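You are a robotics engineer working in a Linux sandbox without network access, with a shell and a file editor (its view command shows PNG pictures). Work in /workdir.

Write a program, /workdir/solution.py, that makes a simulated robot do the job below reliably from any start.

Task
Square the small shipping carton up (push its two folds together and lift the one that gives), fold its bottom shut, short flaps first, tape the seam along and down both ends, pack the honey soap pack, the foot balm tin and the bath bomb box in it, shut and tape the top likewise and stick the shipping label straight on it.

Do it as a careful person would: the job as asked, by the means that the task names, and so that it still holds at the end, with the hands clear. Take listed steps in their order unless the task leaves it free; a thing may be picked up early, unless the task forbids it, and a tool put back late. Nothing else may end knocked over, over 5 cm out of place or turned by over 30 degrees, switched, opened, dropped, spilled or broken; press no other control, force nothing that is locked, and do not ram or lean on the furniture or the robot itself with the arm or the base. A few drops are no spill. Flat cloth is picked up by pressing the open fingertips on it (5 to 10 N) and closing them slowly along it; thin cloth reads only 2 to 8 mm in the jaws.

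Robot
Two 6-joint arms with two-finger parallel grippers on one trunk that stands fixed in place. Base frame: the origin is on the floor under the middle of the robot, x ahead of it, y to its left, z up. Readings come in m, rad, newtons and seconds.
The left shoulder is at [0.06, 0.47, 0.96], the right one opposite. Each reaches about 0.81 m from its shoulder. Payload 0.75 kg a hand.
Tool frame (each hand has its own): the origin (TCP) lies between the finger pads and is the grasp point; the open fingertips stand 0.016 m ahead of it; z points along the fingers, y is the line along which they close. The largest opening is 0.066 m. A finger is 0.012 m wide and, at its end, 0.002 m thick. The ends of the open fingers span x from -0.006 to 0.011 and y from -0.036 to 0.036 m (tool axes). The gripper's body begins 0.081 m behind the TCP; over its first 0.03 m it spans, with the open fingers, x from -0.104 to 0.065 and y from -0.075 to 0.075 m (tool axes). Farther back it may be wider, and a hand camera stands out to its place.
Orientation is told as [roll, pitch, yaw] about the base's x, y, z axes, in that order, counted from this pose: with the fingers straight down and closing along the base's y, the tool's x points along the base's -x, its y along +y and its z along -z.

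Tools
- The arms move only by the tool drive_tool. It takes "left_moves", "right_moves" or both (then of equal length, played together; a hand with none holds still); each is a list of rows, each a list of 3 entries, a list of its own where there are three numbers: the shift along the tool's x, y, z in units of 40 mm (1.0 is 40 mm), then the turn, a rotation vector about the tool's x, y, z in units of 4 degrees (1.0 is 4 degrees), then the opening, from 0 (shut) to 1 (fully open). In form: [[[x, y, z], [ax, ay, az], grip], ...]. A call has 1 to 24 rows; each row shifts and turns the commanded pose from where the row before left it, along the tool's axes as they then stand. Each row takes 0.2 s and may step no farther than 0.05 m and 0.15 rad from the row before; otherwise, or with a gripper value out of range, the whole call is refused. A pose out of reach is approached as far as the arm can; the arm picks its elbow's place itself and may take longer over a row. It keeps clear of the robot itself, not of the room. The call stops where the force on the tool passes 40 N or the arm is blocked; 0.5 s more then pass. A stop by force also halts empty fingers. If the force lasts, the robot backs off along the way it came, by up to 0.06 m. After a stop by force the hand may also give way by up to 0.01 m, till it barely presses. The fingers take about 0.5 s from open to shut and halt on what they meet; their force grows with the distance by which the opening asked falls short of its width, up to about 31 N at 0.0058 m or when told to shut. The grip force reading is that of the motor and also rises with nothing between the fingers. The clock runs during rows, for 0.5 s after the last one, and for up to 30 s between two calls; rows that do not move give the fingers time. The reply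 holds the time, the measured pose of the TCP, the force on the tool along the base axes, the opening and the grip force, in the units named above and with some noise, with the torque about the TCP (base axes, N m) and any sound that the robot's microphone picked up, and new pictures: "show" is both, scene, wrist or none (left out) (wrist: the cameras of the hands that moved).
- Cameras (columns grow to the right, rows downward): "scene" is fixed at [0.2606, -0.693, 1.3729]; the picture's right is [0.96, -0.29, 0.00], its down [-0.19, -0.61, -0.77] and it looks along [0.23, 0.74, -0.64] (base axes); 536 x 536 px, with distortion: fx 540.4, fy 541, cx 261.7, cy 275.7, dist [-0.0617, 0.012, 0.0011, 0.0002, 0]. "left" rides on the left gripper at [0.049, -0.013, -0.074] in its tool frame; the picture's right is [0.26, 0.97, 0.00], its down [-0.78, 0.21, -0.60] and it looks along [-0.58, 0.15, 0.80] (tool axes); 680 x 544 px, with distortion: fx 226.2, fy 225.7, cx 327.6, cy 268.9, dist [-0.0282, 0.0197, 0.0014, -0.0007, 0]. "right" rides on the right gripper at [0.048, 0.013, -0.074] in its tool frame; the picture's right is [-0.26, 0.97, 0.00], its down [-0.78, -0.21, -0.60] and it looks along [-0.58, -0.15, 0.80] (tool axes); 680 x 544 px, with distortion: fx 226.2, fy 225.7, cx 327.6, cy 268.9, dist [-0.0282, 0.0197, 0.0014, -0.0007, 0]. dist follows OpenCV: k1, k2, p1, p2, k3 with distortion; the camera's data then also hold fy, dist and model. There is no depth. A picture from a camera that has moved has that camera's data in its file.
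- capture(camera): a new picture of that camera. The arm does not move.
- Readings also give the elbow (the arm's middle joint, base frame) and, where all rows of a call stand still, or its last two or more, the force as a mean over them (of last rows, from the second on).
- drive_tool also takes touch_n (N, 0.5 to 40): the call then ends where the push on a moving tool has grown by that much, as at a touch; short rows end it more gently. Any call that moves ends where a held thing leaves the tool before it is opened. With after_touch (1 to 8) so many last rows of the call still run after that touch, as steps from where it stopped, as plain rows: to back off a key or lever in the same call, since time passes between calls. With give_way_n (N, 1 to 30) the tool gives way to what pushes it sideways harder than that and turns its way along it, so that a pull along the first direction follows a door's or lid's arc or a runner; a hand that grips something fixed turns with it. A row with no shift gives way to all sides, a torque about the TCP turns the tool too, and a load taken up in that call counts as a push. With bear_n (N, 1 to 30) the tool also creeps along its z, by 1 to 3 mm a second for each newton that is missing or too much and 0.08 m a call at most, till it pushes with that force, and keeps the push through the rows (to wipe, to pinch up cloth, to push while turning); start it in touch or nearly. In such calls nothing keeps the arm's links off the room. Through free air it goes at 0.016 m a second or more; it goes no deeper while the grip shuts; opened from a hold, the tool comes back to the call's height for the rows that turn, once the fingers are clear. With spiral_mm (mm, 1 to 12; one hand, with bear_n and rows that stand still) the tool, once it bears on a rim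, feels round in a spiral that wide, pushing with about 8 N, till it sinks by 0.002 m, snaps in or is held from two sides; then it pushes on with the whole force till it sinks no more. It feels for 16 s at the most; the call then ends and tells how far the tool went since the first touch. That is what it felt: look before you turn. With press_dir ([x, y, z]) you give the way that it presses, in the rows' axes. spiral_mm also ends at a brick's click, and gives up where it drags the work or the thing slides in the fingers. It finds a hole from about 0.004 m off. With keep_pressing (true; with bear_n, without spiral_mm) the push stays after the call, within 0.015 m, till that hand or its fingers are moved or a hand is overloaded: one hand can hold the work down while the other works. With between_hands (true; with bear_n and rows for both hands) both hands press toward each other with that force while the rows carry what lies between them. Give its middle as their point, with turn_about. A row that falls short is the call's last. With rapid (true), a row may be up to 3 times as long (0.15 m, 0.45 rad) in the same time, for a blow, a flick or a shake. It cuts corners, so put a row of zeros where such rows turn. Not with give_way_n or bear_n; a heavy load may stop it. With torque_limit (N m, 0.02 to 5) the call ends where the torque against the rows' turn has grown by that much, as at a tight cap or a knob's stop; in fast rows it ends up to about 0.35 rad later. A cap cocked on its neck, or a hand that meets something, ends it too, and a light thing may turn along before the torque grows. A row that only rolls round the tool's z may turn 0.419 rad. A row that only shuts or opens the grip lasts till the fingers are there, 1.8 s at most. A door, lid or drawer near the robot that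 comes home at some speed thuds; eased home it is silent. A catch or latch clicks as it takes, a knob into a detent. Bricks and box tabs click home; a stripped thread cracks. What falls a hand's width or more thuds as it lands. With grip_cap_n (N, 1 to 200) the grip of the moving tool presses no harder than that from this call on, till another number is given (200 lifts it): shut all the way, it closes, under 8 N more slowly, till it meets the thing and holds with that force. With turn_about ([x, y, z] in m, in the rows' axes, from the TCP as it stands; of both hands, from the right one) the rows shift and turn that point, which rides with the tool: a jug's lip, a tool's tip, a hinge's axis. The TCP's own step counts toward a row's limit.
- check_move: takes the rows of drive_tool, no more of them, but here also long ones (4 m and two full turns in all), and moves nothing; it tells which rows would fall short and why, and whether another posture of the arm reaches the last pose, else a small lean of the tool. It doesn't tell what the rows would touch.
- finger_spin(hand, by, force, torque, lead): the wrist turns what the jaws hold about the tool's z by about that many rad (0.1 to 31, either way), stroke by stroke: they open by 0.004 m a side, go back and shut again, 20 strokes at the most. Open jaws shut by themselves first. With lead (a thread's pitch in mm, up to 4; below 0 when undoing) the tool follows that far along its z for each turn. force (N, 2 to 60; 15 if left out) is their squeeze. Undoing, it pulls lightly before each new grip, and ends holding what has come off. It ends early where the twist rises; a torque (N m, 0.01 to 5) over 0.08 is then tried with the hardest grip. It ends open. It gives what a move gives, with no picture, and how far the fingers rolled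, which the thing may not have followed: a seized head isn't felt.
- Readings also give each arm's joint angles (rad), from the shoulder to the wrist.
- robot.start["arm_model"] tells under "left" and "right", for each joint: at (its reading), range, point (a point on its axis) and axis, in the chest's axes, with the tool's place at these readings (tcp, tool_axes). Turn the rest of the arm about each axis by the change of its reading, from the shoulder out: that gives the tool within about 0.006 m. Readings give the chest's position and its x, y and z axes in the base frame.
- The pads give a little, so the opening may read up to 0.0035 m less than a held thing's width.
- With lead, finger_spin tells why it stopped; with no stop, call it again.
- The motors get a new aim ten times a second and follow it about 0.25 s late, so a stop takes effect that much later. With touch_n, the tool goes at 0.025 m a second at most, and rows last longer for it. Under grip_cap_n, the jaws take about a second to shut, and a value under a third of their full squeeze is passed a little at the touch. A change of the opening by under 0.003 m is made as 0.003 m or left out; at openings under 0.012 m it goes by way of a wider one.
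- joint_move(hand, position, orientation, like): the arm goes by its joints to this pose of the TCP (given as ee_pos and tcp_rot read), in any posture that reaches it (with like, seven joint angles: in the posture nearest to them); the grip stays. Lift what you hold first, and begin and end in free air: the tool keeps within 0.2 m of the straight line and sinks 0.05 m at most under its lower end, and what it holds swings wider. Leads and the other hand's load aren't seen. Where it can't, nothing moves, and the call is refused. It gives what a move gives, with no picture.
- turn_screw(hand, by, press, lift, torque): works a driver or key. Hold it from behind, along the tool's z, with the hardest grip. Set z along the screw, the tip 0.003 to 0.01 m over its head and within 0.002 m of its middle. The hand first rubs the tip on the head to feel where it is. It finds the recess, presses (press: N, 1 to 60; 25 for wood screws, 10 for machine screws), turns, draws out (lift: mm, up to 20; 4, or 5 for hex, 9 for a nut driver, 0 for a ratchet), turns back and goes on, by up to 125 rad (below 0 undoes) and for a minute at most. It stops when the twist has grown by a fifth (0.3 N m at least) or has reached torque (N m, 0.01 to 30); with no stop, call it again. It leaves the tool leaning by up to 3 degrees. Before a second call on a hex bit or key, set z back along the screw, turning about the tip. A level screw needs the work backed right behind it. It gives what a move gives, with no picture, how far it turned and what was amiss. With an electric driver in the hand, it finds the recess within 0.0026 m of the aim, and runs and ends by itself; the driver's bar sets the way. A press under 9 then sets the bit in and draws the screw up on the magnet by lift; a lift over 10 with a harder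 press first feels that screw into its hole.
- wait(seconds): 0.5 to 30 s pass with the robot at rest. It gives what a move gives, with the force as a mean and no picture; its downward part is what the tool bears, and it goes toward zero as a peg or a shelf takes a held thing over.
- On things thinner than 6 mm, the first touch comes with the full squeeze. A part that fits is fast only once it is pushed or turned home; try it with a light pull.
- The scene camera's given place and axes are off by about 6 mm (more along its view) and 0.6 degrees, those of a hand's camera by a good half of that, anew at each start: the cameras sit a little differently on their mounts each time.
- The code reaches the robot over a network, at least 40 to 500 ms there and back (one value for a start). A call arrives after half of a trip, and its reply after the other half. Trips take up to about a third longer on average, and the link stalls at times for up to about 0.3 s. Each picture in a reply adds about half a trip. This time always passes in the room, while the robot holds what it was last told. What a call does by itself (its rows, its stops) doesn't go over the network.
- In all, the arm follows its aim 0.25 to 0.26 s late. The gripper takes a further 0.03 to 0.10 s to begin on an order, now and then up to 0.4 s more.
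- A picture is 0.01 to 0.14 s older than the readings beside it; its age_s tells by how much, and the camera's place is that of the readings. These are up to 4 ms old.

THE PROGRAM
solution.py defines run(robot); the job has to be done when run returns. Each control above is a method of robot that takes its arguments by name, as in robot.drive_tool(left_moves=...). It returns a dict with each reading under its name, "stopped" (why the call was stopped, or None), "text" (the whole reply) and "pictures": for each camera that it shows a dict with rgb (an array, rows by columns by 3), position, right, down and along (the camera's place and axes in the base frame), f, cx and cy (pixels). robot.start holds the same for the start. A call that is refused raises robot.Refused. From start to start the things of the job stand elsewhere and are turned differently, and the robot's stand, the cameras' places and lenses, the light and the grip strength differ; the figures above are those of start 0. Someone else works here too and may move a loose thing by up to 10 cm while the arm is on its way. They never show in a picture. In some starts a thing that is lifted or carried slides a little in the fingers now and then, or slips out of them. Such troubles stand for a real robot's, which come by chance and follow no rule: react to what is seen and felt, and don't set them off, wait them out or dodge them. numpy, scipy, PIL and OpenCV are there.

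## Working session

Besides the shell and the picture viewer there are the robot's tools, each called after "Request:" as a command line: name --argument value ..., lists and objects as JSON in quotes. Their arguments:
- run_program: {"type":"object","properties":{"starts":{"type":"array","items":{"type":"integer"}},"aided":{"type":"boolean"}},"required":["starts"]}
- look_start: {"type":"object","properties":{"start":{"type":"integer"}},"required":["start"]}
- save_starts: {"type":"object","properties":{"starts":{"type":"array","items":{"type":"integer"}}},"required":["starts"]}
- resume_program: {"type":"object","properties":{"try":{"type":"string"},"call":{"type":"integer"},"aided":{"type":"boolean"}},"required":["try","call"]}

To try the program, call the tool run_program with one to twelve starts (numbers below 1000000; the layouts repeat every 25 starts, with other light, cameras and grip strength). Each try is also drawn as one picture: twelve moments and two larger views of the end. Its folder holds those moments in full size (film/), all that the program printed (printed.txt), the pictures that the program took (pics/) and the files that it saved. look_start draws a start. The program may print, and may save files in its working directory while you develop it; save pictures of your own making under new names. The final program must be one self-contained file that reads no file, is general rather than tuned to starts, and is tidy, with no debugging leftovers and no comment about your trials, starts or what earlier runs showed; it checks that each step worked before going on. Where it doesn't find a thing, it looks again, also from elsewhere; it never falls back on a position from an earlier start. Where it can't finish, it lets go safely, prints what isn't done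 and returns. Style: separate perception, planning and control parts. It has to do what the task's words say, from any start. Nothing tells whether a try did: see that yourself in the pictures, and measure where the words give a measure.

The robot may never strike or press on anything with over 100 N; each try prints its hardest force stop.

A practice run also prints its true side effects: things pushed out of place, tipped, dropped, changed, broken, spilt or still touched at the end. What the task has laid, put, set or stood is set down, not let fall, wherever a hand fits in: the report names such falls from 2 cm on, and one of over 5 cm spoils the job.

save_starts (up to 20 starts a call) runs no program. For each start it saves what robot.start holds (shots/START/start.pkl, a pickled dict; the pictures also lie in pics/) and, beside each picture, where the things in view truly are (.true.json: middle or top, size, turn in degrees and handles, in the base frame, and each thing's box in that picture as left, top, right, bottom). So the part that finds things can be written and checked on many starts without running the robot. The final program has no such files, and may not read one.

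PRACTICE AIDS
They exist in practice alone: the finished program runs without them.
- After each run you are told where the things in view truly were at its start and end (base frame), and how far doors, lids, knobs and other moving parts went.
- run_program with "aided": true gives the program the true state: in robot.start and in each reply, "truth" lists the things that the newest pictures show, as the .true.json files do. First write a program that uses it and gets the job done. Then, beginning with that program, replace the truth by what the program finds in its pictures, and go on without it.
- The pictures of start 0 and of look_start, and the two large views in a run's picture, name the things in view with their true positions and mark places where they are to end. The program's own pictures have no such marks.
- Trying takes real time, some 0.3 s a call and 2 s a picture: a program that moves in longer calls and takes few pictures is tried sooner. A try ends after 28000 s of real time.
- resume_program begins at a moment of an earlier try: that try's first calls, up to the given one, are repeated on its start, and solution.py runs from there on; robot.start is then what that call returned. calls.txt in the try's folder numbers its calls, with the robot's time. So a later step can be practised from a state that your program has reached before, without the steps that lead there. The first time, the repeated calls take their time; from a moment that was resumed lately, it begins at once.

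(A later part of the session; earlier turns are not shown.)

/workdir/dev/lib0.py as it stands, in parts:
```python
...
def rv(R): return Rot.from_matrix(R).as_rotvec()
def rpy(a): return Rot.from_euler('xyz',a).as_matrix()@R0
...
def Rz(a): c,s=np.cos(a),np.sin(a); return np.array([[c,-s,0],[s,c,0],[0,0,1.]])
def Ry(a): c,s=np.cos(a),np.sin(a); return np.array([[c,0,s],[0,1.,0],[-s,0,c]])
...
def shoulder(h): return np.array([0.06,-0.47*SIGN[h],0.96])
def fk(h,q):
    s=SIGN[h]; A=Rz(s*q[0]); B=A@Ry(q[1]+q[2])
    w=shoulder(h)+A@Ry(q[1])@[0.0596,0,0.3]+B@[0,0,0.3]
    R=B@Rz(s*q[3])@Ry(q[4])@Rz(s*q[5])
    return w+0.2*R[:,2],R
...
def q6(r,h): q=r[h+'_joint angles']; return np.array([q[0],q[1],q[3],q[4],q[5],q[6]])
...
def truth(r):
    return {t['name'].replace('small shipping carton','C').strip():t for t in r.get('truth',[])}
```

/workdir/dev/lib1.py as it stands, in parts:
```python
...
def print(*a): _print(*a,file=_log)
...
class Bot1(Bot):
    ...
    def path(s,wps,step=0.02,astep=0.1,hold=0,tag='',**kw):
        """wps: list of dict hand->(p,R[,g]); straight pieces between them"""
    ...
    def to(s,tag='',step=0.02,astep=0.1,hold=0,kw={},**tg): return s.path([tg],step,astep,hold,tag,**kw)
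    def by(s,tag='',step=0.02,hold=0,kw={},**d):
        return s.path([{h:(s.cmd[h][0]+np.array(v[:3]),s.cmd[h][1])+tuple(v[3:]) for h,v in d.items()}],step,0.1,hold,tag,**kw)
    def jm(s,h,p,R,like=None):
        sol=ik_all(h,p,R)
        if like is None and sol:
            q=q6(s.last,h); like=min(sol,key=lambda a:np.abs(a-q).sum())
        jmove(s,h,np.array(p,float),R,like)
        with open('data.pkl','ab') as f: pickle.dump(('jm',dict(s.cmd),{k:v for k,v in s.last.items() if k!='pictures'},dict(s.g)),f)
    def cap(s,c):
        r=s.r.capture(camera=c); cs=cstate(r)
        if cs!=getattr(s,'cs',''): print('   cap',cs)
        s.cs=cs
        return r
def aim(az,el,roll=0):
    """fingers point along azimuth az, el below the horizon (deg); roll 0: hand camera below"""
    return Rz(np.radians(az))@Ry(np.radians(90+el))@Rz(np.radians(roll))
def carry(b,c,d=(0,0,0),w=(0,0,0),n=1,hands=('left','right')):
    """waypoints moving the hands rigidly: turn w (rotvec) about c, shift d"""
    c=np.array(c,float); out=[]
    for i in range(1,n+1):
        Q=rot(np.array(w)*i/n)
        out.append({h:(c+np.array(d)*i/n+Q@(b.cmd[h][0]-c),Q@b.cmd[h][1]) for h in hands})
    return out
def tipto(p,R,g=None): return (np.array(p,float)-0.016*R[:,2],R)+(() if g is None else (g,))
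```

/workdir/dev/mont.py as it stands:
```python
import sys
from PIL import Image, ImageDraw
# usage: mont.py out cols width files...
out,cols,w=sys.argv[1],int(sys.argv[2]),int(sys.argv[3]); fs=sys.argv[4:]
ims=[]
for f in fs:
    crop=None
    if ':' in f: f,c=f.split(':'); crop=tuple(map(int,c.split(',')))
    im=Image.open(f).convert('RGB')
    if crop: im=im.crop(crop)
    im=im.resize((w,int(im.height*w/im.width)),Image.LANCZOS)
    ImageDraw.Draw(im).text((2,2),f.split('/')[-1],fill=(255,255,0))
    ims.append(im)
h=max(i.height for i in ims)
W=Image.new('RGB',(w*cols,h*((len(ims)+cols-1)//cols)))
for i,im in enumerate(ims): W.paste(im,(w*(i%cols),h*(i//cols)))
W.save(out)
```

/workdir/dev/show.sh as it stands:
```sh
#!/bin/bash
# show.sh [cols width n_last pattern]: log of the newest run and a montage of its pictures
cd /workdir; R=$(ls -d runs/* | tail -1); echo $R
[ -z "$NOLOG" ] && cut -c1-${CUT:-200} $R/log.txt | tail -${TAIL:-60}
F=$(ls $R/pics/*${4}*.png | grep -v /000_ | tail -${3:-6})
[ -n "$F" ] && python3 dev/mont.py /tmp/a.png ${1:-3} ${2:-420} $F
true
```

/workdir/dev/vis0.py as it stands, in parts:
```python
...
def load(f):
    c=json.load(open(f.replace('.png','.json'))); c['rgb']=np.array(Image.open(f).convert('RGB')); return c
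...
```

Request:
resume_program --try "runs/019_start2" --call 38 --aided true

```text
start 2: the program ran to its end; ended at 100 s after 14 calls; force stops 0; side effects: gift carton back is still touched; picture: runs/022_start2/film.png
truly, at the start (base frame, m): small shipping carton middle [0.445, -0.145, 0.742], turned -90.0 degrees; honey soap pack middle [0.461, 0.181, 0.754], turned 15.0 degrees; small shipping carton inside top [0.4, -0.145, 0.818], turned -90.0 degrees; foot balm tin middle [0.426, 0.086, 0.756], turned -16.0 degrees; bath bomb box middle [0.329, 0.103, 0.761], turned 121.0 degrees; shipping label middle [0.585, 0.125, 0.815], turned -90.0 degrees; small shipping carton left bottom flap middle [0.36, -0.11, 0.748], turned to 0.0 degrees (shut 90.0, open 0.0); small shipping carton front bottom flap middle [0.356, -0.145, 0.742], turned to 0.0 degrees (shut 90.0, open 0.0); small shipping carton back bottom flap middle [0.356, -0.295, 0.751], turned to 0.0 degrees (shut 90.0, open 0.0); small shipping carton left wall middle [0.445, -0.11, 0.748], turned to 2.0 degrees (shut 90.0, open 0.0); small shipping carton back wall middle [0.445, -0.295, 0.751], turned to 178.0 degrees (shut 90.0, open 0.0); label feeder middle [0.611, 0.125, 0.777], turned -90.0 degrees; small shipping carton left top flap middle [0.53, -0.11, 0.748], turned to 0.0 degrees (shut 90.0, open 0.0); small shipping carton front top flap middle [0.534, -0.145, 0.742], turned to 0.0 degrees (shut 90.0, open 0.0); small shipping carton back top flap middle [0.534, -0.295, 0.751], turned to 0.0 degrees (shut 90.0, open 0.0)
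truly, at the end (base frame, m): small shipping carton middle [0.438, -0.19, 0.742], turned -94.0 degrees; honey soap pack middle [0.461, 0.181, 0.754], turned 15.0 degrees; small shipping carton inside top [0.393, -0.187, 0.818], turned -94.0 degrees; foot balm tin middle [0.424, 0.102, 0.756], turned -19.0 degrees; bath bomb box middle [0.323, 0.118, 0.761], turned 108.0 degrees; shipping label middle [0.585, 0.125, 0.815], turned -90.0 degrees; small shipping carton right wall middle [0.434, -0.248, 0.798], turned to 135.0 degrees (shut 90.0, open 0.0); small shipping carton right top flap middle [0.519, -0.254, 0.798], turned to -0.0 degrees (shut 90.0, open 0.0); small shipping carton right bottom flap middle [0.349, -0.243, 0.798], turned to 0.0 degrees (shut 90.0, open 0.0); small shipping carton back wall middle [0.444, -0.084, 0.851], turned to 45.0 degrees (shut 90.0, open 0.0); small shipping carton back top flap middle [0.533, -0.09, 0.852], turned to -1.0 degrees (shut 90.0, open 0.0); small shipping carton back bottom flap middle [0.356, -0.079, 0.851], turned to 0.0 degrees (shut 90.0, open 0.0); small shipping carton left bottom flap middle [0.363, -0.021, 0.796], turned to 1.2 degrees (shut 90.0, open 0.0); small shipping carton front top flap middle [0.526, -0.196, 0.742], turned to 1.0 degrees (shut 90.0, open 0.0); small shipping carton front bottom flap middle [0.349, -0.185, 0.742], turned to 1.1 degrees (shut 90.0, open 0.0); small shipping carton left wall middle [0.448, -0.026, 0.795], turned to 135.0 degrees (shut 90.0, open 0.0)
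truly, parts that move: small shipping carton left bottom flap turns from 90 (shut) to 0 (open) degrees: 0 at the start, 0 to 1.4 on the way, 1.2 at the end; small shipping carton front bottom flap turns from 90 (shut) to 0 (open) degrees: 0 at the start, 0 to 1.2 on the way, 1.1 at the end; small shipping carton back bottom flap turns from 90 (shut) to 0 (open) degrees: 0 at the start, 0 to 0 on the way, 0 at the end; small shipping carton left wall turns from 90 (shut) to 0 (open) degrees: 2 at the start, 2 to 135 on the way, 135 at the end; small shipping carton back wall turns from 90 (shut) to 0 (open) degrees: 178 at the start, 45 to 178 on the way, 45 at the end; small shipping carton left top flap turns from 90 (shut) to 0 (open) degrees: 0 at the start, 0 to 1.4 on the way, 1.1 at the end; small shipping carton front top flap turns from 90 (shut) to 0 (open) degrees: 0 at the start, 0 to 1.2 on the way, 1 at the end; small shipping carton back top flap turns from 90 (shut) to 0 (open) degrees: 0 at the start, -1.3 to 0 on the way, -1 at the end
```

```bash
cd /workdir; dev/show.sh 4 340 4
```

```text
runs/022_start2
restored /workdir/runs/019_start2/data.pkl up
[[ 1. -0.  0.]
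 [-0.  0.  1.]
 [-0. -1.  0.]]
[up] t=77 L[0.441 0.133 0.931] e[ -5.   1. -13.] F[ 0. -0. -2.] w0 R[ 0.469 -0.287  1.038] e[ 1.  3. -4.] F[2. 0. 1.] w66
      C[0.466, -0.085, 0.742] y-90.0 t0 Bb=0 Bt=-1 bw=88 Fb=1 Lb=0 Lt=1 lw=92 Rb=-0 Rt=-0 rw=92
J left t=78.3 None err mm [ -3.7   5.4 -11.8] deg [ 1.2  1.4 -0.1] [0.503, 0.585, 0.0, 1.587, 1.307, 0.897, -1.911]
J right t=80.9 None err mm [-1.9  1.7 -4.3] deg [-0.7 -0.1  0.4] [0.082, 0.586, 0.0, 1.864, 1.621, 1.513, 2.258]
[down] t=83 L[0.464 0.07  0.838] e[-2.  5. -9.] F[-2.  2.  1.] w0 R[ 0.462 -0.237  0.828] e[-4. -3. -8.] F[-1. -0.  2.] w66
      C[0.466, -0.085, 0.742] y-90.0 t0 Bb=0 Bt=-1 bw=88 Ft=1 Lb=0 Lt=1 lw=92 Rb=-0 Rt=-0 rw=92
[in] t=85 L[0.476 0.04  0.835] e[ 18.  30. -19.] F[-3. 14.  1.] w0 R[ 0.471 -0.209  0.828] e[ 13. -25.  -8.] F[ -2. -13.   1.] w66
      C[0.475, -0.084, 0.742] y-88.0 t0 Bb=0 Bt=-1 bw=92 Ft=1 Lb=0 Lt=1 lw=88 Rb=-0 Rt=-0 rw=88
[lift] t=88 L[0.475 0.039 0.861] e[ 17.  29. -33.] F[-1. 11. -1.] w0 R[ 0.471 -0.207  0.863] e[ 13. -23. -13.] F[ 2. -9. -0.] w66
      C[0.475, -0.082, 0.759] y-88.0 t9 Bb=0 Bt=-1 bw=101 Ft=1 Lb=0 Lt=1 lw=79 Rb=-0 Rt=-0 rw=79
[lift] t=91 L[0.388 0.053 0.947] e[  1.   2. -17.] F[ 2. -1.  0.] w0 R[ 0.389 -0.147  0.933] e[  1.  -3. -13.] F[ 2.  0. -1.] w66
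      C[0.429, -0.045, 0.764] y-97.0 t12 Bb=0 Bt=-1 bw=93 Fb=1 Lb=1 Lt=1 lw=87 Rb=-0 Rt=-0 rw=87
   cap C[0.429, -0.046, 0.762] y-97.0 t10 Bb=0 Bt=-1 bw=91 Fb=1 Lb=1 Lt=1 lw=89 Rb=-0 Rt=-0 rw=89
[turn] t=94 R[ 0.386 -0.147  0.932] e[ -2.  -3. -14.] F[ 1.  1. -1.] w66
      C[0.422, -0.044, 0.742] y-100.0 t0 Bb=0 Bt=-1 bw=90 Fb=1 Ft=1 Lb=1 Lt=1 lw=90 Rb=-0 Rt=-0 rw=90
[down] t=97 L[0.386 0.05  0.885] e[-2. -1. -4.] F[ 1. -1.  1.] w0 R[ 0.425 -0.145  0.879] e[37. -1.  8.] F[-1. -0.  4.] w66
      C[0.439, -0.127, 0.742] y-96.0 t0 Bb=0 Bt=-1 bw=49 Fb=1 Ft=1 Lb=1 Lt=1 lw=131 Rb=0 Rt=-0 rw=131
[out] t=99 L[0.386 0.112 0.875] e[ -2.   1. -14.] F[ 2. -2. -1.] w0 R[ 0.425 -0.202  0.872] e[37.  2.  1.] F[3. 1. 1.] w66
      C[0.438, -0.19, 0.742] y-94.0 t0 Bb=0 Bt=-1 bw=45 Fb=1 Ft=1 Lb=1 lw=135 Rb=0 Rt=-0 rw=135
```

View /tmp/a.png

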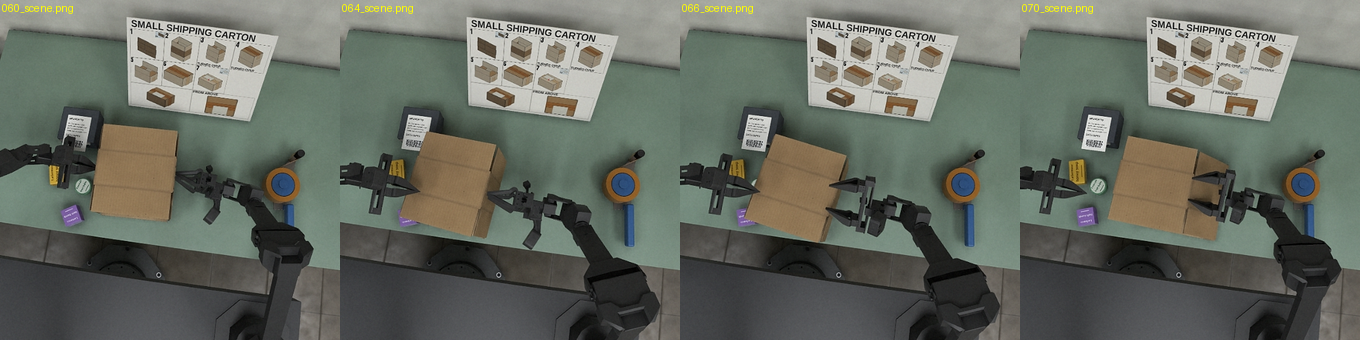

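```bash
cd /workdir; cat > solution.py <<'E'
import os,sys,time
sys.path.insert(0,'/workdir/dev')
from lib1 import *
def run(robot):
    b=Bot1(robot)
    def w():
        T=truth(b.last); print('    ',[T[k]['centre'] for k in ('C left wall','C right wall') if k in T])
    b.cap('left'); b.cap('right')
    b.by('lift',left=[0,0,0.055],right=[0,0,0.04],step=0.02); w()
    for i in range(3):
        b.by('wait',left=[0,0,0],hold=4); w()
    b.cap('left')
    b.by('back',left=[0,0,-0.055],right=[0,0,-0.04],step=0.02); w()
    b.by('out',left=[0,0.05,0],right=[0,-0.04,0]); w()
    p=b.cmd['left'][0]
    b.to('flat',left=(p+[0,0.002,-0.002],aim(-90,0)),hold=1)
    b.by('in',left=[0,-0.05,0],right=[0,0.04,0],hold=1); w()
    b.by('lift',left=[0,0,0.055],right=[0,0,0.04],step=0.02); w()
    for i in range(3):
        b.by('wait',left=[0,0,0],hold=4); w()
    b.cap('left')
E
```

```text
(no output)
```

Request:
resume_program --try "runs/022_start2" --call 43 --aided true

```text
start 2: the program ran to its end; ended at 107 s after 16 calls; force stops 0; side effects: gift carton right is still touched; gift carton left is still touched; picture: runs/023_start2/film.png
truly, at the start (base frame, m): small shipping carton middle [0.445, -0.145, 0.742], turned -90.0 degrees; honey soap pack middle [0.461, 0.181, 0.754], turned 15.0 degrees; small shipping carton inside top [0.4, -0.145, 0.818], turned -90.0 degrees; foot balm tin middle [0.426, 0.086, 0.756], turned -16.0 degrees; bath bomb box middle [0.329, 0.103, 0.761], turned 121.0 degrees; shipping label middle [0.585, 0.125, 0.815], turned -90.0 degrees; small shipping carton left bottom flap middle [0.36, -0.11, 0.748], turned to 0.0 degrees (shut 90.0, open 0.0); small shipping carton front bottom flap middle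 [0.356, -0.145, 0.742], turned to 0.0 degrees (shut 90.0, open 0.0); small shipping carton back bottom flap middle [0.356, -0.295, 0.751], turned to 0.0 degrees (shut 90.0, open 0.0); small shipping carton left wall middle [0.445, -0.11, 0.748], turned to 2.0 degrees (shut 90.0, open 0.0); small shipping carton back wall middle [0.445, -0.295, 0.751], turned to 178.0 degrees (shut 90.0, open 0.0); label feeder middle [0.611, 0.125, 0.777], turned -90.0 degrees; small shipping carton left top flap middle [0.53, -0.11, 0.748], turned to 0.0 degrees (shut 90.0, open 0.0); small shipping carton front top flap middle [0.534, -0.145, 0.742], turned to 0.0 degrees (shut 90.0, open 0.0); small shipping carton back top flap middle [0.534, -0.295, 0.751], turned to 0.0 degrees (shut 90.0, open 0.0)
truly, at the end (base frame, m): small shipping carton middle [0.493, -0.087, 0.776], turned -94.0 degrees; honey soap pack middle [0.461, 0.181, 0.754], turned 15.0 degrees; foot balm tin middle [0.426, 0.086, 0.756], turned -16.0 degrees; bath bomb box middle [0.329, 0.103, 0.761], turned 121.0 degrees; shipping label middle [0.585, 0.125, 0.815], turned -90.0 degrees; small shipping carton right wall middle [0.486, -0.201, 0.851], turned to 89.3 degrees (shut 90.0, open 0.0); small shipping carton left wall middle [0.501, 0.023, 0.855], turned to 89.3 degrees (shut 90.0, open 0.0); small shipping carton left bottom flap middle [0.416, 0.028, 0.856], turned to 0.0 degrees (shut 90.0, open 0.0); small shipping carton right bottom flap middle [0.401, -0.195, 0.852], turned to -0.0 degrees (shut 90.0, open 0.0); small shipping carton right top flap middle [0.571, -0.206, 0.85], turned to -0.0 degrees (shut 90.0, open 0.0); small shipping carton left top flap middle [0.586, 0.016, 0.854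], turned to 1.3 degrees (shut 90.0, open 0.0); small shipping carton back wall middle [0.494, -0.091, 0.93], turned to 90.8 degrees (shut 90.0, open 0.0); small shipping carton back bottom flap middle [0.405, -0.085, 0.931], turned to 0.0 degrees (shut 90.0, open 0.0); small shipping carton back top flap middle [0.583, -0.097, 0.93], turned to -1.2 degrees (shut 90.0, open 0.0); small shipping carton front bottom flap middle [0.404, -0.081, 0.777], turned to 0.8 degrees (shut 90.0, open 0.0); small shipping carton front top flap middle [0.581, -0.093, 0.776], turned to 1.2 degrees (shut 90.0, open 0.0)
truly, parts that move: small shipping carton left bottom flap turns from 90 (shut) to 0 (open) degrees: 0 at the start, 0 to 0 on the way, 0 at the end; small shipping carton front bottom flap turns from 90 (shut) to 0 (open) degrees: 0 at the start, 0 to 0.8 on the way, 0.8 at the end; small shipping carton back bottom flap turns from 90 (shut) to 0 (open) degrees: 0 at the start, 0 to 0 on the way, 0 at the end; small shipping carton left wall turns from 90 (shut) to 0 (open) degrees: 2 at the start, 2 to 91.8 on the way, 89.3 at the end; small shipping carton back wall turns from 90 (shut) to 0 (open) degrees: 178 at the start, 88.2 to 178 on the way, 90.8 at the end; small shipping carton left top flap turns from 90 (shut) to 0 (open) degrees: 0 at the start, 0 to 1.3 on the way, 1.3 at the end; small shipping carton front top flap turns from 90 (shut) to 0 (open) degrees: 0 at the start, 0 to 1.2 on the way, 1.2 at the end; small shipping carton back top flap turns from 90 (shut) to 0 (open) degrees: 0 at the start, -1.3 to 0 on the way, -1.2 at the end
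```

```bash
cd /workdir; dev/show.sh 2 600 4
```

```text
runs/023_start2
restored /workdir/runs/022_start2/data.pkl in
   cap C[0.475, -0.084, 0.742] y-88.0 t0 Bb=0 Bt=-1 bw=92 Ft=1 Lb=0 Lt=1 lw=88 Rb=-0 Rt=-0 rw=88
[lift] t=88 L[0.476 0.039 0.877] e[ 18.  28. -32.] F[-0.  8. -1.] w0 R[ 0.471 -0.207  0.863] e[ 13. -23. -13.] F[ 1. -8. -1.] w66
      C[0.475, -0.082, 0.759] y-88.0 t9 Bb=0 Bt=-1 bw=102 Ft=1 Lb=0 Lt=1 lw=78 Rb=-0 Rt=-0 rw=78
     [[0.472, 0.026, 0.819], [0.478, -0.195, 0.853]]
[wait] t=89 L[0.476 0.038 0.877] e[ 18.  28. -32.] F[ 0. 11.  0.] w0
     [[0.472, 0.026, 0.819], [0.478, -0.195, 0.854]]
[wait] t=91 L[0.476 0.038 0.878] e[ 18.  27. -31.] F[ 0. 11. -1.] w0
     [[0.472, 0.026, 0.819], [0.478, -0.195, 0.854]]
[wait] t=93 L[0.476 0.038 0.879] e[ 18.  27. -30.] F[ 0. 11.  0.] w0
      C[0.475, -0.082, 0.76] y-88.0 t9 Bb=0 Bt=-1 bw=102 Ft=1 Lb=0 Lt=1 lw=78 Rb=-0 Rt=-0 rw=78
     [[0.472, 0.025, 0.819], [0.478, -0.195, 0.854]]
[back] t=94 L[0.481 0.039 0.842] e[ 23.  28. -12.] F[ 1. 12.  1.] w0 R[ 0.47  -0.21   0.829] e[ 12. -26.  -7.] F[ -2. -13.   1.] w66
      C[0.476, -0.085, 0.742] y-89.0 t0 Bb=0 Bt=-1 bw=92 Ft=1 Lb=0 Lt=1 lw=88 Rb=-0 Rt=-0 rw=88
     [[0.475, 0.025, 0.819], [0.478, -0.199, 0.82]]
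[out] t=96 L[0.455 0.063 0.834] e[ -3.   3. -19.] F[ 3. -2. -2.] w0 R[ 0.457 -0.224  0.828] e[-1. -0. -8.] F[-0.  0. -0.] w66
      C[0.471, -0.082, 0.742] y-92.0 t0 Bb=0 Bt=-1 bw=92 Fb=1 Lb=0 Lt=1 lw=88 Rb=-0 Rt=-0 rw=88
     [[0.475, 0.028, 0.819], [0.467, -0.195, 0.819]]
[flat] t=98 L[0.452 0.064 0.841] e[ -7.   1. -11.] F[-2.  0.  2.] w0
[in] t=100 L[0.478 0.039 0.842] e[ 20.  26. -10.] F[-3. 14.  5.] w0 R[ 0.47  -0.212  0.829] e[ 12. -28.  -7.] F[ -1. -12.   1.] w66
      C[0.491, -0.087, 0.742] y-93.0 t0 Bb=0 Bt=-1 bw=92 Fb=1 Lb=0 Lt=1 lw=88 Rb=-0 Rt=-0 rw=88
     [[0.497, 0.022, 0.819], [0.484, -0.201, 0.82]]
[lift] t=101 L[0.482 0.039 0.878] e[ 24.  26. -29.] F[ 2. 10. -3.] w0 R[ 0.473 -0.212  0.859] e[ 15. -28. -17.] F[  1. -12.  -4.] w66
      C[0.494, -0.087, 0.775] y-94.0 t1 Bb=0 Bt=-1 bw=91 Fb=1 Lb=0 Lt=1 lw=89 Rb=-0 Rt=-0 rw=89
     [[0.501, 0.022, 0.854], [0.487, -0.201, 0.85]]
[wait] t=103 L[0.482 0.039 0.878] e[ 24.  26. -29.] F[ 2. 10. -2.] w0
      C[0.493, -0.087, 0.776] y-94.0 t1 Bb=0 Bt=-1 bw=91 Fb=1 Lb=0 Lt=1 lw=89 Rb=-0 Rt=-0 rw=89
     [[0.501, 0.022, 0.855], [0.486, -0.201, 0.851]]
[wait] t=104 L[0.482 0.039 0.879] e[ 24.  26. -28.] F[ 4. 11. -3.] w0
     [[0.501, 0.023, 0.855], [0.486, -0.201, 0.851]]
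[wait] t=106 L[0.482 0.039 0.879] e[ 24.  26. -28.] F[ 2. 10. -2.] w0
     [[0.501, 0.023, 0.855], [0.486, -0.201, 0.851]]
```

View /tmp/a.png

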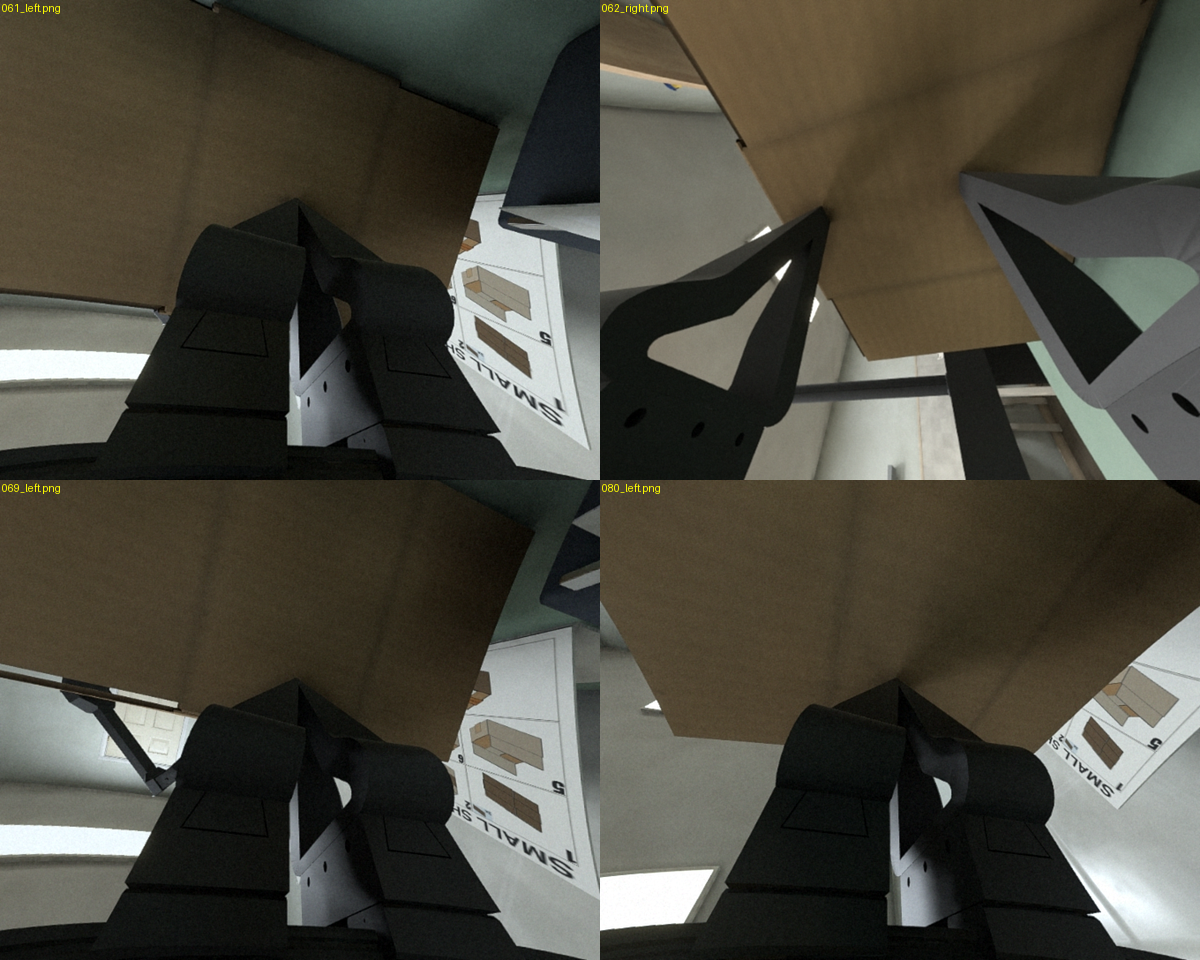

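```bash
cd /workdir
tail -1 runs/023_start2/calls.txt; cat > solution.py <<'E'
import os,sys,time
sys.path.insert(0,'/workdir/dev')
from lib1 import *
def run(robot):
    b=Bot1(robot)
    c=np.zeros(3)
    b.path(carry(b,c,[-0.03,0.0,0.05]),tag='lift',step=0.01,hold=1)
    b.path(carry(b,c,[-0.06,0.05,0.02]),tag='lift',step=0.01,hold=1)
    b.cap('scene')
    p,RR=b.cmd['right']
    b.to('turn',right=(p,Ry(np.pi/2)@RR),hold=1)
    b.cap('scene')
    b.path(carry(b,c,[0,0,-0.06]),tag='down',step=0.01,hold=2)
    b.path(carry(b,c,[0,0,-0.015]),tag='down',step=0.01,hold=2)
    b.by('out',left=[0,0.06,0],right=[0,-0.06,0],step=0.01,hold=1)
    b.cap('scene')
E
```

```text
59 106.5 s capture
```

Request:
resume_program --try "runs/023_start2" --call 58 --aided true

```text
start 2: the program ran to its end; ended at 121 s after 9 calls; force stops 0; side effects: gift carton right is still touched; picture: runs/024_start2/film.png
truly, at the start (base frame, m): small shipping carton middle [0.445, -0.145, 0.742], turned -90.0 degrees; honey soap pack middle [0.461, 0.181, 0.754], turned 15.0 degrees; small shipping carton inside top [0.4, -0.145, 0.818], turned -90.0 degrees; foot balm tin middle [0.426, 0.086, 0.756], turned -16.0 degrees; bath bomb box middle [0.329, 0.103, 0.761], turned 121.0 degrees; shipping label middle [0.585, 0.125, 0.815], turned -90.0 degrees; small shipping carton left bottom flap middle [0.36, -0.11, 0.748], turned to 0.0 degrees (shut 90.0, open 0.0); small shipping carton front bottom flap middle [0.356, -0.145, 0.742], turned to 0.0 degrees (shut 90.0, open 0.0); small shipping carton back bottom flap middle [0.356, -0.295, 0.751], turned to 0.0 degrees (shut 90.0, open 0.0); small shipping carton left wall middle [0.445, -0.11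, 0.748], turned to 2.0 degrees (shut 90.0, open 0.0); small shipping carton back wall middle [0.445, -0.295, 0.751], turned to 178.0 degrees (shut 90.0, open 0.0); label feeder middle [0.611, 0.125, 0.777], turned -90.0 degrees; small shipping carton left top flap middle [0.53, -0.11, 0.748], turned to 0.0 degrees (shut 90.0, open 0.0); small shipping carton front top flap middle [0.534, -0.145, 0.742], turned to 0.0 degrees (shut 90.0, open 0.0); small shipping carton back top flap middle [0.534, -0.295, 0.751], turned to 0.0 degrees (shut 90.0, open 0.0)
truly, at the end (base frame, m): small shipping carton middle [0.338, -0.035, 0.766], turned -62.0 degrees; honey soap pack middle [0.461, 0.181, 0.754], turned 15.0 degrees; foot balm tin middle [0.454, 0.067, 0.756], turned -11.0 degrees; bath bomb box middle [0.326, 0.108, 0.761], turned 127.0 degrees; shipping label middle [0.585, 0.125, 0.815], turned -90.0 degrees; small shipping carton left top flap middle [0.367, 0.077, 0.862], turned to -1.1 degrees (shut 90.0, open 0.0); small shipping carton right wall middle [0.397, -0.158, 0.822], turned to 78.7 degrees (shut 90.0, open 0.0); small shipping carton right top flap middle [0.472, -0.118, 0.829], turned to 1.2 degrees (shut 90.0, open 0.0); small shipping carton right bottom flap middle [0.322, -0.197, 0.815], turned to -0.0 degrees (shut 90.0, open 0.0); small shipping carton left wall middle [0.293, 0.037, 0.855], turned to 78.7 degrees (shut 90.0, open 0.0); small shipping carton back wall middle [0.351, -0.085, 0.911], turned to 101.3 degrees (shut 90.0, open 0.0); small shipping carton back top flap middle [0.43, -0.045, 0.919], turned to -1.1 degrees (shut 90.0, open 0.0); small shipping carton back bottom flap middle [0.272, -0.126, 0.903], turned to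 0.0 degrees (shut 90.0, open 0.0); small shipping carton front top flap middle [0.417, 0.006, 0.774], turned to 0.4 degrees (shut 90.0, open 0.0); small shipping carton left bottom flap middle [0.217, -0.001, 0.848], turned to 0.0 degrees (shut 90.0, open 0.0); small shipping carton front bottom flap middle [0.26, -0.076, 0.759], turned to 1.1 degrees (shut 90.0, open 0.0)
truly, parts that move: small shipping carton left bottom flap turns from 90 (shut) to 0 (open) degrees: 0 at the start, 0 to 0 on the way, 0 at the end; small shipping carton front bottom flap turns from 90 (shut) to 0 (open) degrees: 0 at the start, 0 to 1.1 on the way, 1.1 at the end; small shipping carton back bottom flap turns from 90 (shut) to 0 (open) degrees: 0 at the start, 0 to 0 on the way, 0 at the end; small shipping carton left wall turns from 90 (shut) to 0 (open) degrees: 2 at the start, 2 to 90.8 on the way, 78.7 at the end; small shipping carton back wall turns from 90 (shut) to 0 (open) degrees: 178 at the start, 89.3 to 178 on the way, 101.3 at the end; small shipping carton left top flap turns from 90 (shut) to 0 (open) degrees: 0 at the start, -12 to 1.3 on the way, -1.1 at the end; small shipping carton front top flap turns from 90 (shut) to 0 (open) degrees: 0 at the start, 0 to 10.2 on the way, 0.4 at the end; small shipping carton back top flap turns from 90 (shut) to 0 (open) degrees: 0 at the start, -1.3 to 0 on the way, -1.1 at the end
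```

```bash
cd /workdir; dev/show.sh 3 420 3;  tail -1 $(ls -d runs/* | tail -1)/calls.txt
```

```text
runs/024_start2
restored /workdir/runs/023_start2/data.pkl wait
[lift] t=108 L[0.457 0.04  0.932] e[ 29.  27. -25.] F[ 2. 10. -3.] w0 R[ 0.444 -0.211  0.91 ] e[ 16. -27. -16.] F[  2. -12.  -2.] w66
      C[0.467, -0.085, 0.828] y-94.0 t2 Bb=0 Bt=-1 bw=90 Fb=1 Lb=0 Lt=1 lw=90 Rb=-0 Rt=-0 rw=90
[lift] t=111 L[0.39  0.083 0.957] e[ 22.  20. -20.] F[ 1. 16. -1.] w0 R[ 0.4   -0.167  0.932] e[ 32. -33. -14.] F[  4. -18.  -3.] w66
      C[0.41, -0.041, 0.851] y-88.0 t2 Bb=0 Bt=-1 bw=89 Fb=1 Lb=0 Lt=1 lw=91 Rb=-0 Rt=-0 rw=91
   cap C[0.41, -0.041, 0.851] y-88.0 t2 Bb=0 Bt=-1 bw=89 Fb=1 Ft=1 Lb=0 Lt=1 lw=91 Rb=-0 Rt=-0 rw=91
[turn] t=114 R[ 0.399 -0.166  0.933] e[ 31. -32. -13.] F[  3. -18.  -2.] w66
      C[0.33, -0.031, 0.887] y-87.0 t57 Bb=0 Bt=-1 bw=101 Fb=1 Ft=1 Lb=0 Lt=1 lw=79 Rb=-0 Rt=-0 rw=79
[down] t=117 L[0.372 0.074 0.916] e[ 4. 11. -1.] F[-9. 17. 10.] w0 R[ 0.43  -0.166  0.886] e[ 61. -32.  -0.] F[  5. -16.   0.] w66
      C[0.336, -0.034, 0.844] y-74.0 t55 Bb=0 Bt=-1 bw=112 Fb=1 Ft=2 Lb=0 Lt=-12 lw=68 Rb=-0 Rt=-0 rw=68
[down] t=119 L[0.372 0.072 0.905] e[4. 9. 3.] F[-8. 14. 14.] w0 R[ 0.437 -0.165  0.879] e[ 69. -31.   8.] F[  3. -15.   4.] w66
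      C[0.338, -0.035, 0.838] y-71.0 t56 Bb=0 Bt=-1 bw=115 Fb=1 Ft=10 Lb=0 Lt=-4 lw=65 Rb=-0 Rt=0 rw=65
[out] t=121 L[0.365 0.122 0.888] e[ -3.  -1. -14.] F[ 2. -1. -3.] w0 R[ 0.404 -0.193  0.868] e[36.  1. -3.] F[ 0.  0. -2.] w66
      C[0.338, -0.035, 0.766] y-62.0 t9 Bb=0 Bt=-1 bw=101 Fb=1 Ft=0 Lb=0 Lt=-1 lw=79 Rb=-0 Rt=1 rw=79
67 121.2 s capture
```

View /tmp/a.png

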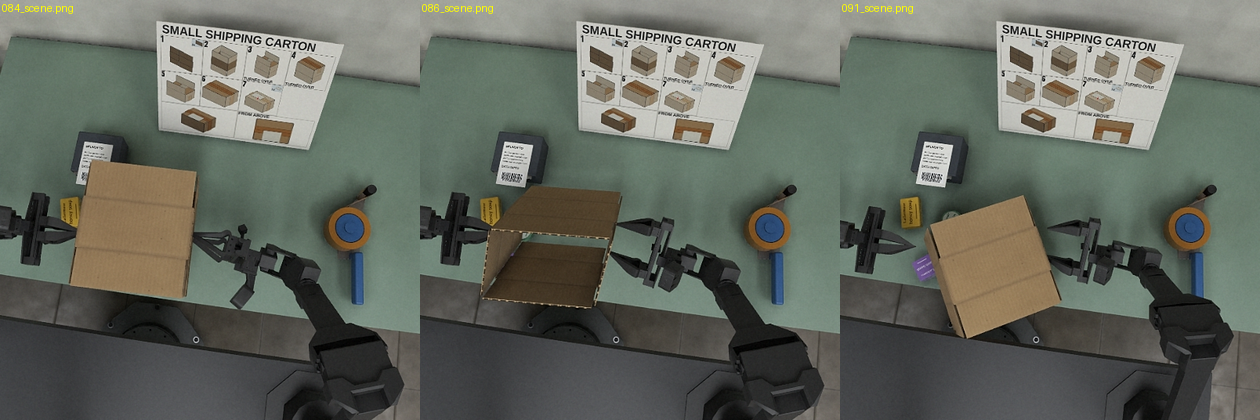

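```bash
cd /workdir; cat > /tmp/ident.py <<'E'
import sys,glob; sys.path.insert(0,'/workdir/dev')
from lib0 import *
np.set_printoptions(precision=3,suppress=True,linewidth=200)
def records(f):
    with open(f,'rb') as fh:
        while True:
            try: yield pickle.load(fh)
            except EOFError: return
def jac(h,q):
    p,R=fk(h,q); J=np.zeros((6,6))
    for i in range(6):
        d=np.zeros(6); d[i]=1e-5; p2,R2=fk(h,q+d); J[:3,i]=(p2-p)/1e-5; J[3:,i]=rv(R2@R.T)/1e-5
    return J
D={'left':[],'right':[]}
for f in sorted(glob.glob('runs/*/data.pkl')):
    for r in records(f):
        if r[2].get('stopped'): continue
        for h in D:
            pm=np.array(r[2][h+'_ee_pos']); Rm=rpy(r[2][h+'_tcp_rot']); q=q6(r[2],h)
            p,R=r[1][h]
            if np.allclose(p,pm,atol=2e-4): continue
            J=jac(h,q)
            if abs(np.linalg.det(J))<0.004: continue
            dq=np.linalg.solve(J,np.r_[pm-p,rv(Rm@R.T)])
            tau=J.T@np.r_[r[2].get(h+'_mean force',r[2][h+'_ft_force']),r[2][h+'_moment']]
            D[h].append((dq,tau,np.linalg.norm(fk(h,q)[0]-pm),f[5:8]))
for h in D:
    dq=np.array([d[0] for d in D[h]]); tau=np.array([d[1] for d in D[h]]); print(h,len(dq),'fk err',np.median([d[2] for d in D[h]]))
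    for i in range(6):
        m=np.ones(len(dq),bool)
        for it in range(5):
            c=np.polyfit(tau[m,i],dq[m,i],1); e=dq[:,i]-np.polyval(c,tau[:,i]); m=abs(e)<3*1.48*np.median(abs(e))
        print(i,'k %.1f bias deg %.2f res deg %.2f'%(1/c[0],np.degrees(c[1]),np.degrees(e[m].std())),'dq pct',np.degrees(np.percentile(dq[:,i],[2,15,50,85,98])),'tau',np.percentile(tau[:,i],[2,15,50,85,98]))
E
python3 /tmp/ident.py
```

```text
left 179 fk err 0.00060616064325603
0 k 90.3 bias deg 0.03 res deg 0.31 dq pct [-3.406 -1.429 -0.148  0.145  0.348] tau [-5.376 -2.005 -0.295  0.152  0.759]
1 k 74.8 bias deg 0.29 res deg 0.82 dq pct [-1.413 -0.857  0.334  1.569  2.671] tau [-3.396 -0.644  0.144  0.98   1.8  ]
2 k 356.4 bias deg 0.11 res deg 0.41 dq pct [-0.671 -0.32   0.118  0.652  1.156] tau [-0.776 -0.528  0.05   1.148  2.118]
3 k 49.7 bias deg -0.17 res deg 0.44 dq pct [-1.525 -0.852 -0.368  0.242  1.283] tau [-1.032 -0.605 -0.027  0.092  0.224]
4 k 127.9 bias deg 0.04 res deg 0.34 dq pct [-0.597 -0.386 -0.1    0.693  1.123] tau [-0.823 -0.563 -0.159  0.53   1.452]
5 k 38.7 bias deg 0.03 res deg 0.39 dq pct [-1.479 -0.631  0.005  0.357  0.797] tau [-0.424 -0.066 -0.007  0.03   0.085]
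right 179 fk err 0.00047866894700861434
0 k 76.9 bias deg -0.07 res deg 0.31 dq pct [-4.94  -2.829 -0.28   0.168  0.368] tau [-6.087 -3.73  -0.243  0.25   0.57 ]
1 k 214.5 bias deg 0.53 res deg 0.81 dq pct [-0.984 -0.477  0.271  1.724  2.659] tau [-4.688 -1.933 -0.076  0.983  2.14 ]
2 k 147.8 bias deg 0.00 res deg 0.38 dq pct [-7.257 -0.661 -0.094  0.65   1.149] tau [-2.849 -0.959 -0.003  0.839  1.755]
3 k 67.1 bias deg -0.30 res deg 0.39 dq pct [-2.231 -1.041 -0.281  0.37   1.637] tau [-1.663 -0.599 -0.046  0.356  1.473]
4 k 134.8 bias deg -0.19 res deg 0.48 dq pct [-1.396 -0.872 -0.078  0.349  0.763] tau [-1.317 -0.454  0.022  0.501  1.138]
5 k 36.0 bias deg 0.21 res deg 0.47 dq pct [-27.062  -0.354   0.253   0.873   1.535] tau [-0.333 -0.081 -0.01   0.07   0.411]
```

```bash
cd /workdir
cat >> dev/lib1.py <<'E'
def wz(h,pose,F):
    """commanded pose at which the hand stands at pose and pushes with the level force F"""
    r=np.asarray(pose[0])-shoulder(h); Q=Rz((r[0]*F[1]-r[1]*F[0])/80.)
    return (shoulder(h)+Q@r,Q@pose[1])+tuple(pose[2:])
E
cat > solution.py <<'E'
import os,sys,time
sys.path.insert(0,'/workdir/dev')
from lib1 import *
def run(robot):
    b=Bot1(robot)
    c=np.array([0.466,-0.083,0.828])
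    RL=aim(-90,0); RR=aim(90,0,90)
    if RR[0,0]<0: RR=aim(90,0,-90)
    def both(c,a=0,gap=0.0,F=0,dl=0.0):
        Q=Ry(np.radians(a))
        return dict(left=wz('left',tipto(c+[0,0.114+gap,0.01+dl],Q@RL),[0,-F]),right=wz('right',tipto(c+[0,-0.114-gap,0.007+dl*.4],Q@RR),[0,F]))
    b.to('up',left=(b.cmd['left'][0]+[0,0,0.06],b.cmd['left'][1],0.0),right=(b.cmd['right'][0]+[0,-0.15,0],b.cmd['right'][1],1),step=0.04)
    w=both(c+[0,0,0.1],gap=0.025)
    b.jm('left',*w['left']); b.jm('right',*w['right'])
    b.to('down',**both(c,gap=0.02),hold=1)
    b.to('in',**both(c,F=12),step=0.01,hold=2)
    b.to('lift',**both(c+[0,0,0.04],F=12,dl=0.012),step=0.01,hold=1)
    c=np.array([0.39,-0.06,0.93])
    b.to('lift',**both(c,F=12,dl=0.012),step=0.01,hold=1)
    b.path([both(c,a,F=12,dl=0.012) for a in range(5,91,5)],tag='turn',hold=1)
    b.cap('scene')
    b.to('down',**both(c+[0,0,-0.055],90,F=12),step=0.01,hold=1)
    b.to('down',**both(c+[0,0,-0.07],90,F=12),step=0.01,hold=1)
    b.to('out',**both(c+[0,0,-0.07],90,gap=0.03),step=0.01,hold=1)
    b.cap('scene')
E
```

```text
(no output)
```

Request:
resume_program --try "runs/019_start2" --call 38 --aided true

```text
start 2: the program ran to its end; ended at 101 s after 13 calls; force stops 0; side effects: none; picture: runs/025_start2/film.png
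truly, at the start (base frame, m): small shipping carton middle [0.445, -0.145, 0.742], turned -90.0 degrees; honey soap pack middle [0.461, 0.181, 0.754], turned 15.0 degrees; small shipping carton inside top [0.4, -0.145, 0.818], turned -90.0 degrees; foot balm tin middle [0.426, 0.086, 0.756], turned -16.0 degrees; bath bomb box middle [0.329, 0.103, 0.761], turned 121.0 degrees; shipping label middle [0.585, 0.125, 0.815], turned -90.0 degrees; small shipping carton left bottom flap middle [0.36, -0.11, 0.748], turned to 0.0 degrees (shut 90.0, open 0.0); small shipping carton front bottom flap middle [0.356, -0.145, 0.742], turned to 0.0 degrees (shut 90.0, open 0.0); small shipping carton back bottom flap middle [0.356, -0.295, 0.751], turned to 0.0 degrees (shut 90.0, open 0.0); small shipping carton left wall middle [0.445, -0.11, 0.748], turned to 2.0 degrees (shut 90.0, open 0.0); small shipping carton back wall middle [0.445, -0.295, 0.751], turned to 178.0 degrees (shut 90.0, open 0.0); label feeder middle [0.611, 0.125, 0.777], turned -90.0 degrees; small shipping carton left top flap middle [0.53, -0.11, 0.748], turned to 0.0 degrees (shut 90.0, open 0.0); small shipping carton front top flap middle [0.534, -0.145, 0.742], turned to 0.0 degrees (shut 90.0, open 0.0); small shipping carton back top flap middle [0.534, -0.295, 0.751], turned to 0.0 degrees (shut 90.0, open 0.0)
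truly, at the end (base frame, m): small shipping carton middle [0.316, -0.061, 0.742], turned -91.0 degrees; honey soap pack middle [0.461, 0.181, 0.754], turned 15.0 degrees; small shipping carton inside top [0.271, -0.06, 0.818], turned -91.0 degrees; foot balm tin middle [0.426, 0.086, 0.756], turned -16.0 degrees; bath bomb box middle [0.329, 0.103, 0.761], turned 121.0 degrees; shipping label middle [0.586, 0.12, 0.815], turned -87.0 degrees; small shipping carton left top flap middle [0.403, 0.039, 0.818], turned to 0.9 degrees (shut 90.0, open 0.0); small shipping carton right top flap middle [0.398, -0.183, 0.818], turned to 1.0 degrees (shut 90.0, open 0.0); small shipping carton left wall middle [0.318, 0.041, 0.818], turned to 82.6 degrees (shut 90.0, open 0.0); small shipping carton back top flap middle [0.404, -0.082, 0.895], turned to -1.0 degrees (shut 90.0, open 0.0); small shipping carton right wall middle [0.313, -0.182, 0.818], turned to 82.6 degrees (shut 90.0, open 0.0); small shipping carton back wall middle [0.316, -0.08, 0.894], turned to 97.4 degrees (shut 90.0, open 0.0); small shipping carton front top flap middle [0.405, -0.063, 0.743], turned to 1.2 degrees (shut 90.0, open 0.0); small shipping carton left bottom flap middle [0.233, 0.043, 0.818], turned to 0.0 degrees (shut 90.0, open 0.0); label feeder middle [0.612, 0.121, 0.777], turned -87.0 degrees; small shipping carton right bottom flap middle [0.229, -0.18, 0.818], turned to -0.0 degrees (shut 90.0, open 0.0)
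truly, parts that move: small shipping carton left bottom flap turns from 90 (shut) to 0 (open) degrees: 0 at the start, 0 to 0 on the way, 0 at the end; small shipping carton front bottom flap turns from 90 (shut) to 0 (open) degrees: 0 at the start, 0 to 0.8 on the way, 0.8 at the end; small shipping carton back bottom flap turns from 90 (shut) to 0 (open) degrees: 0 at the start, 0 to 0 on the way, 0 at the end; small shipping carton left wall turns from 90 (shut) to 0 (open) degrees: 2 at the start, 2 to 91.8 on the way, 82.6 at the end; small shipping carton back wall turns from 90 (shut) to 0 (open) degrees: 178 at the start, 88.2 to 178 on the way, 97.4 at the end; small shipping carton left top flap turns from 90 (shut) to 0 (open) degrees: 0 at the start, 0 to 1.3 on the way, 0.9 at the end; small shipping carton front top flap turns from 90 (shut) to 0 (open) degrees: 0 at the start, 0 to 9.3 on the way, 1.2 at the end; small shipping carton back top flap turns from 90 (shut) to 0 (open) degrees: 0 at the start, -1.3 to 0 on the way, -1 at the end
/workdir/dev/lib1.py:80: UserWarning: Gimbal lock detected. Setting third angle to zero since it is not possible to uniquely determine all angles.
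  jmove(s,h,np.array(p,float),R,like)
```

```bash
cd /workdir; dev/show.sh 3 420 2;  tail -1 $(ls -d runs/* | tail -1)/calls.txt
```

```text
runs/025_start2
restored /workdir/runs/019_start2/data.pkl up
[up] t=77 L[0.44  0.132 0.931] e[ -6.   1. -13.] F[ 0. -0. -2.] w0 R[ 0.468 -0.287  1.038] e[ 1.  3. -4.] F[2. 0. 1.] w66
      C[0.466, -0.085, 0.742] y-90.0 t0 Bb=0 Bt=-1 bw=88 Fb=1 Lb=0 Lt=1 lw=92 Rb=-0 Rt=-0 rw=92
J left t=79.1 None err mm [-4.7 -1.2 -8.4] deg [ 1.1  1.1 -0.7] [0.459, 0.71, 0.0, 1.658, 1.888, 1.248, -2.398]
J right t=81.7 None err mm [-2.   1.8 -5.4] deg [-0.6  0.2  0.6] [0.084, 0.623, 0.0, 1.859, 1.623, 1.517, 2.232]
[down] t=84 L[0.465 0.071 0.832] e[-1.  4. -6.] F[-6.  5.  7.] w0 R[ 0.462 -0.236  0.828] e[-4. -3. -7.] F[-1.  1.  0.] w66
      C[0.466, -0.085, 0.742] y-90.0 t0 Bb=0 Bt=-1 bw=88 Ft=1 Lb=0 Lt=1 lw=92 Rb=-0 Rt=-0 rw=92
[in] t=86 L[0.474 0.063 0.831] e[35. 40. -7.] F[-15.  24.  12.] w0 R[ 0.447 -0.191  0.828] e[-3. -2. -7.] F[-2. -1.  0.] w66
      C[0.464, -0.067, 0.742] y-91.0 t0 Bb=0 Bt=-1 bw=89 Ft=1 Lb=0 Lt=1 lw=91 Rb=-0 Rt=-0 rw=91
[lift] t=88 L[0.458 0.045 0.865] e[ 19.  22. -25.] F[ 2.  8. -4.] w0 R[ 0.458 -0.207  0.864] e[  9. -18. -16.] F[ 2. -9. -2.] w66
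      C[0.461, -0.08, 0.775] y-85.0 t1 Bb=0 Bt=-1 bw=92 Ft=1 Lb=0 Lt=1 lw=88 Rb=-0 Rt=-0 rw=88
[lift] t=91 L[0.381 0.066 0.933] e[ 12.  12. -19.] F[ 2.  6. -3.] w0 R[ 0.386 -0.187  0.93 ] e[ 10. -13. -12.] F[ 1. -6. -2.] w66
      C[0.387, -0.06, 0.842] y-83.0 t0 Bb=0 Bt=-1 bw=92 Ft=1 Lb=0 Lt=1 lw=88 Rb=-0 Rt=-0 rw=88
[turn] t=94 L[0.38  0.066 0.934] e[ 11.  12. -18.] F[ 0.  8. -1.] w0 R[ 0.385 -0.186  0.93 ] e[  9. -12. -12.] F[ 1. -7. -1.] w66
      C[0.31, -0.059, 0.886] y-86.0 t56 Bb=0 Bt=-1 bw=94 Ft=1 Lb=0 Lt=1 lw=86 Rb=-0 Rt=-0 rw=86
[down] t=97 L[0.41  0.067 0.884] e[41. 12. -1.] F[-3. 12.  2.] w0 R[ 0.414 -0.186  0.888] e[ 38. -12.   6.] F[ -2. -10.   5.] w66
      C[0.339, -0.058, 0.842] y-86.0 t56 Bb=0 Bt=-1 bw=96 Ft=6 Lb=0 Lt=1 lw=84 Rb=-0 Rt=-0 rw=84
[down] t=98 L[0.421 0.065 0.879] e[51. 11.  9.] F[-2.  9.  6.] w0 R[ 0.426 -0.187  0.879] e[ 50. -13.  12.] F[-0. -8.  5.] w66
      C[0.348, -0.059, 0.845] y-85.0 t61 Bb=0 Bt=-1 bw=97 Ft=9 Lb=0 Lt=1 lw=83 Rb=-0 Rt=1 rw=83
[out] t=101 L[0.426 0.097 0.873] e[36. -3.  3.] F[ 2. -2. -2.] w0 R[ 0.426 -0.217  0.879] e[36.  3. 12.] F[ 1.  1. -0.] w66
      C[0.316, -0.061, 0.742] y-91.0 t0 Bt=-1 bw=97 Ft=1 Lb=0 Lt=1 lw=83 Rb=-0 Rt=1 rw=83
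51 100.9 s capture
```

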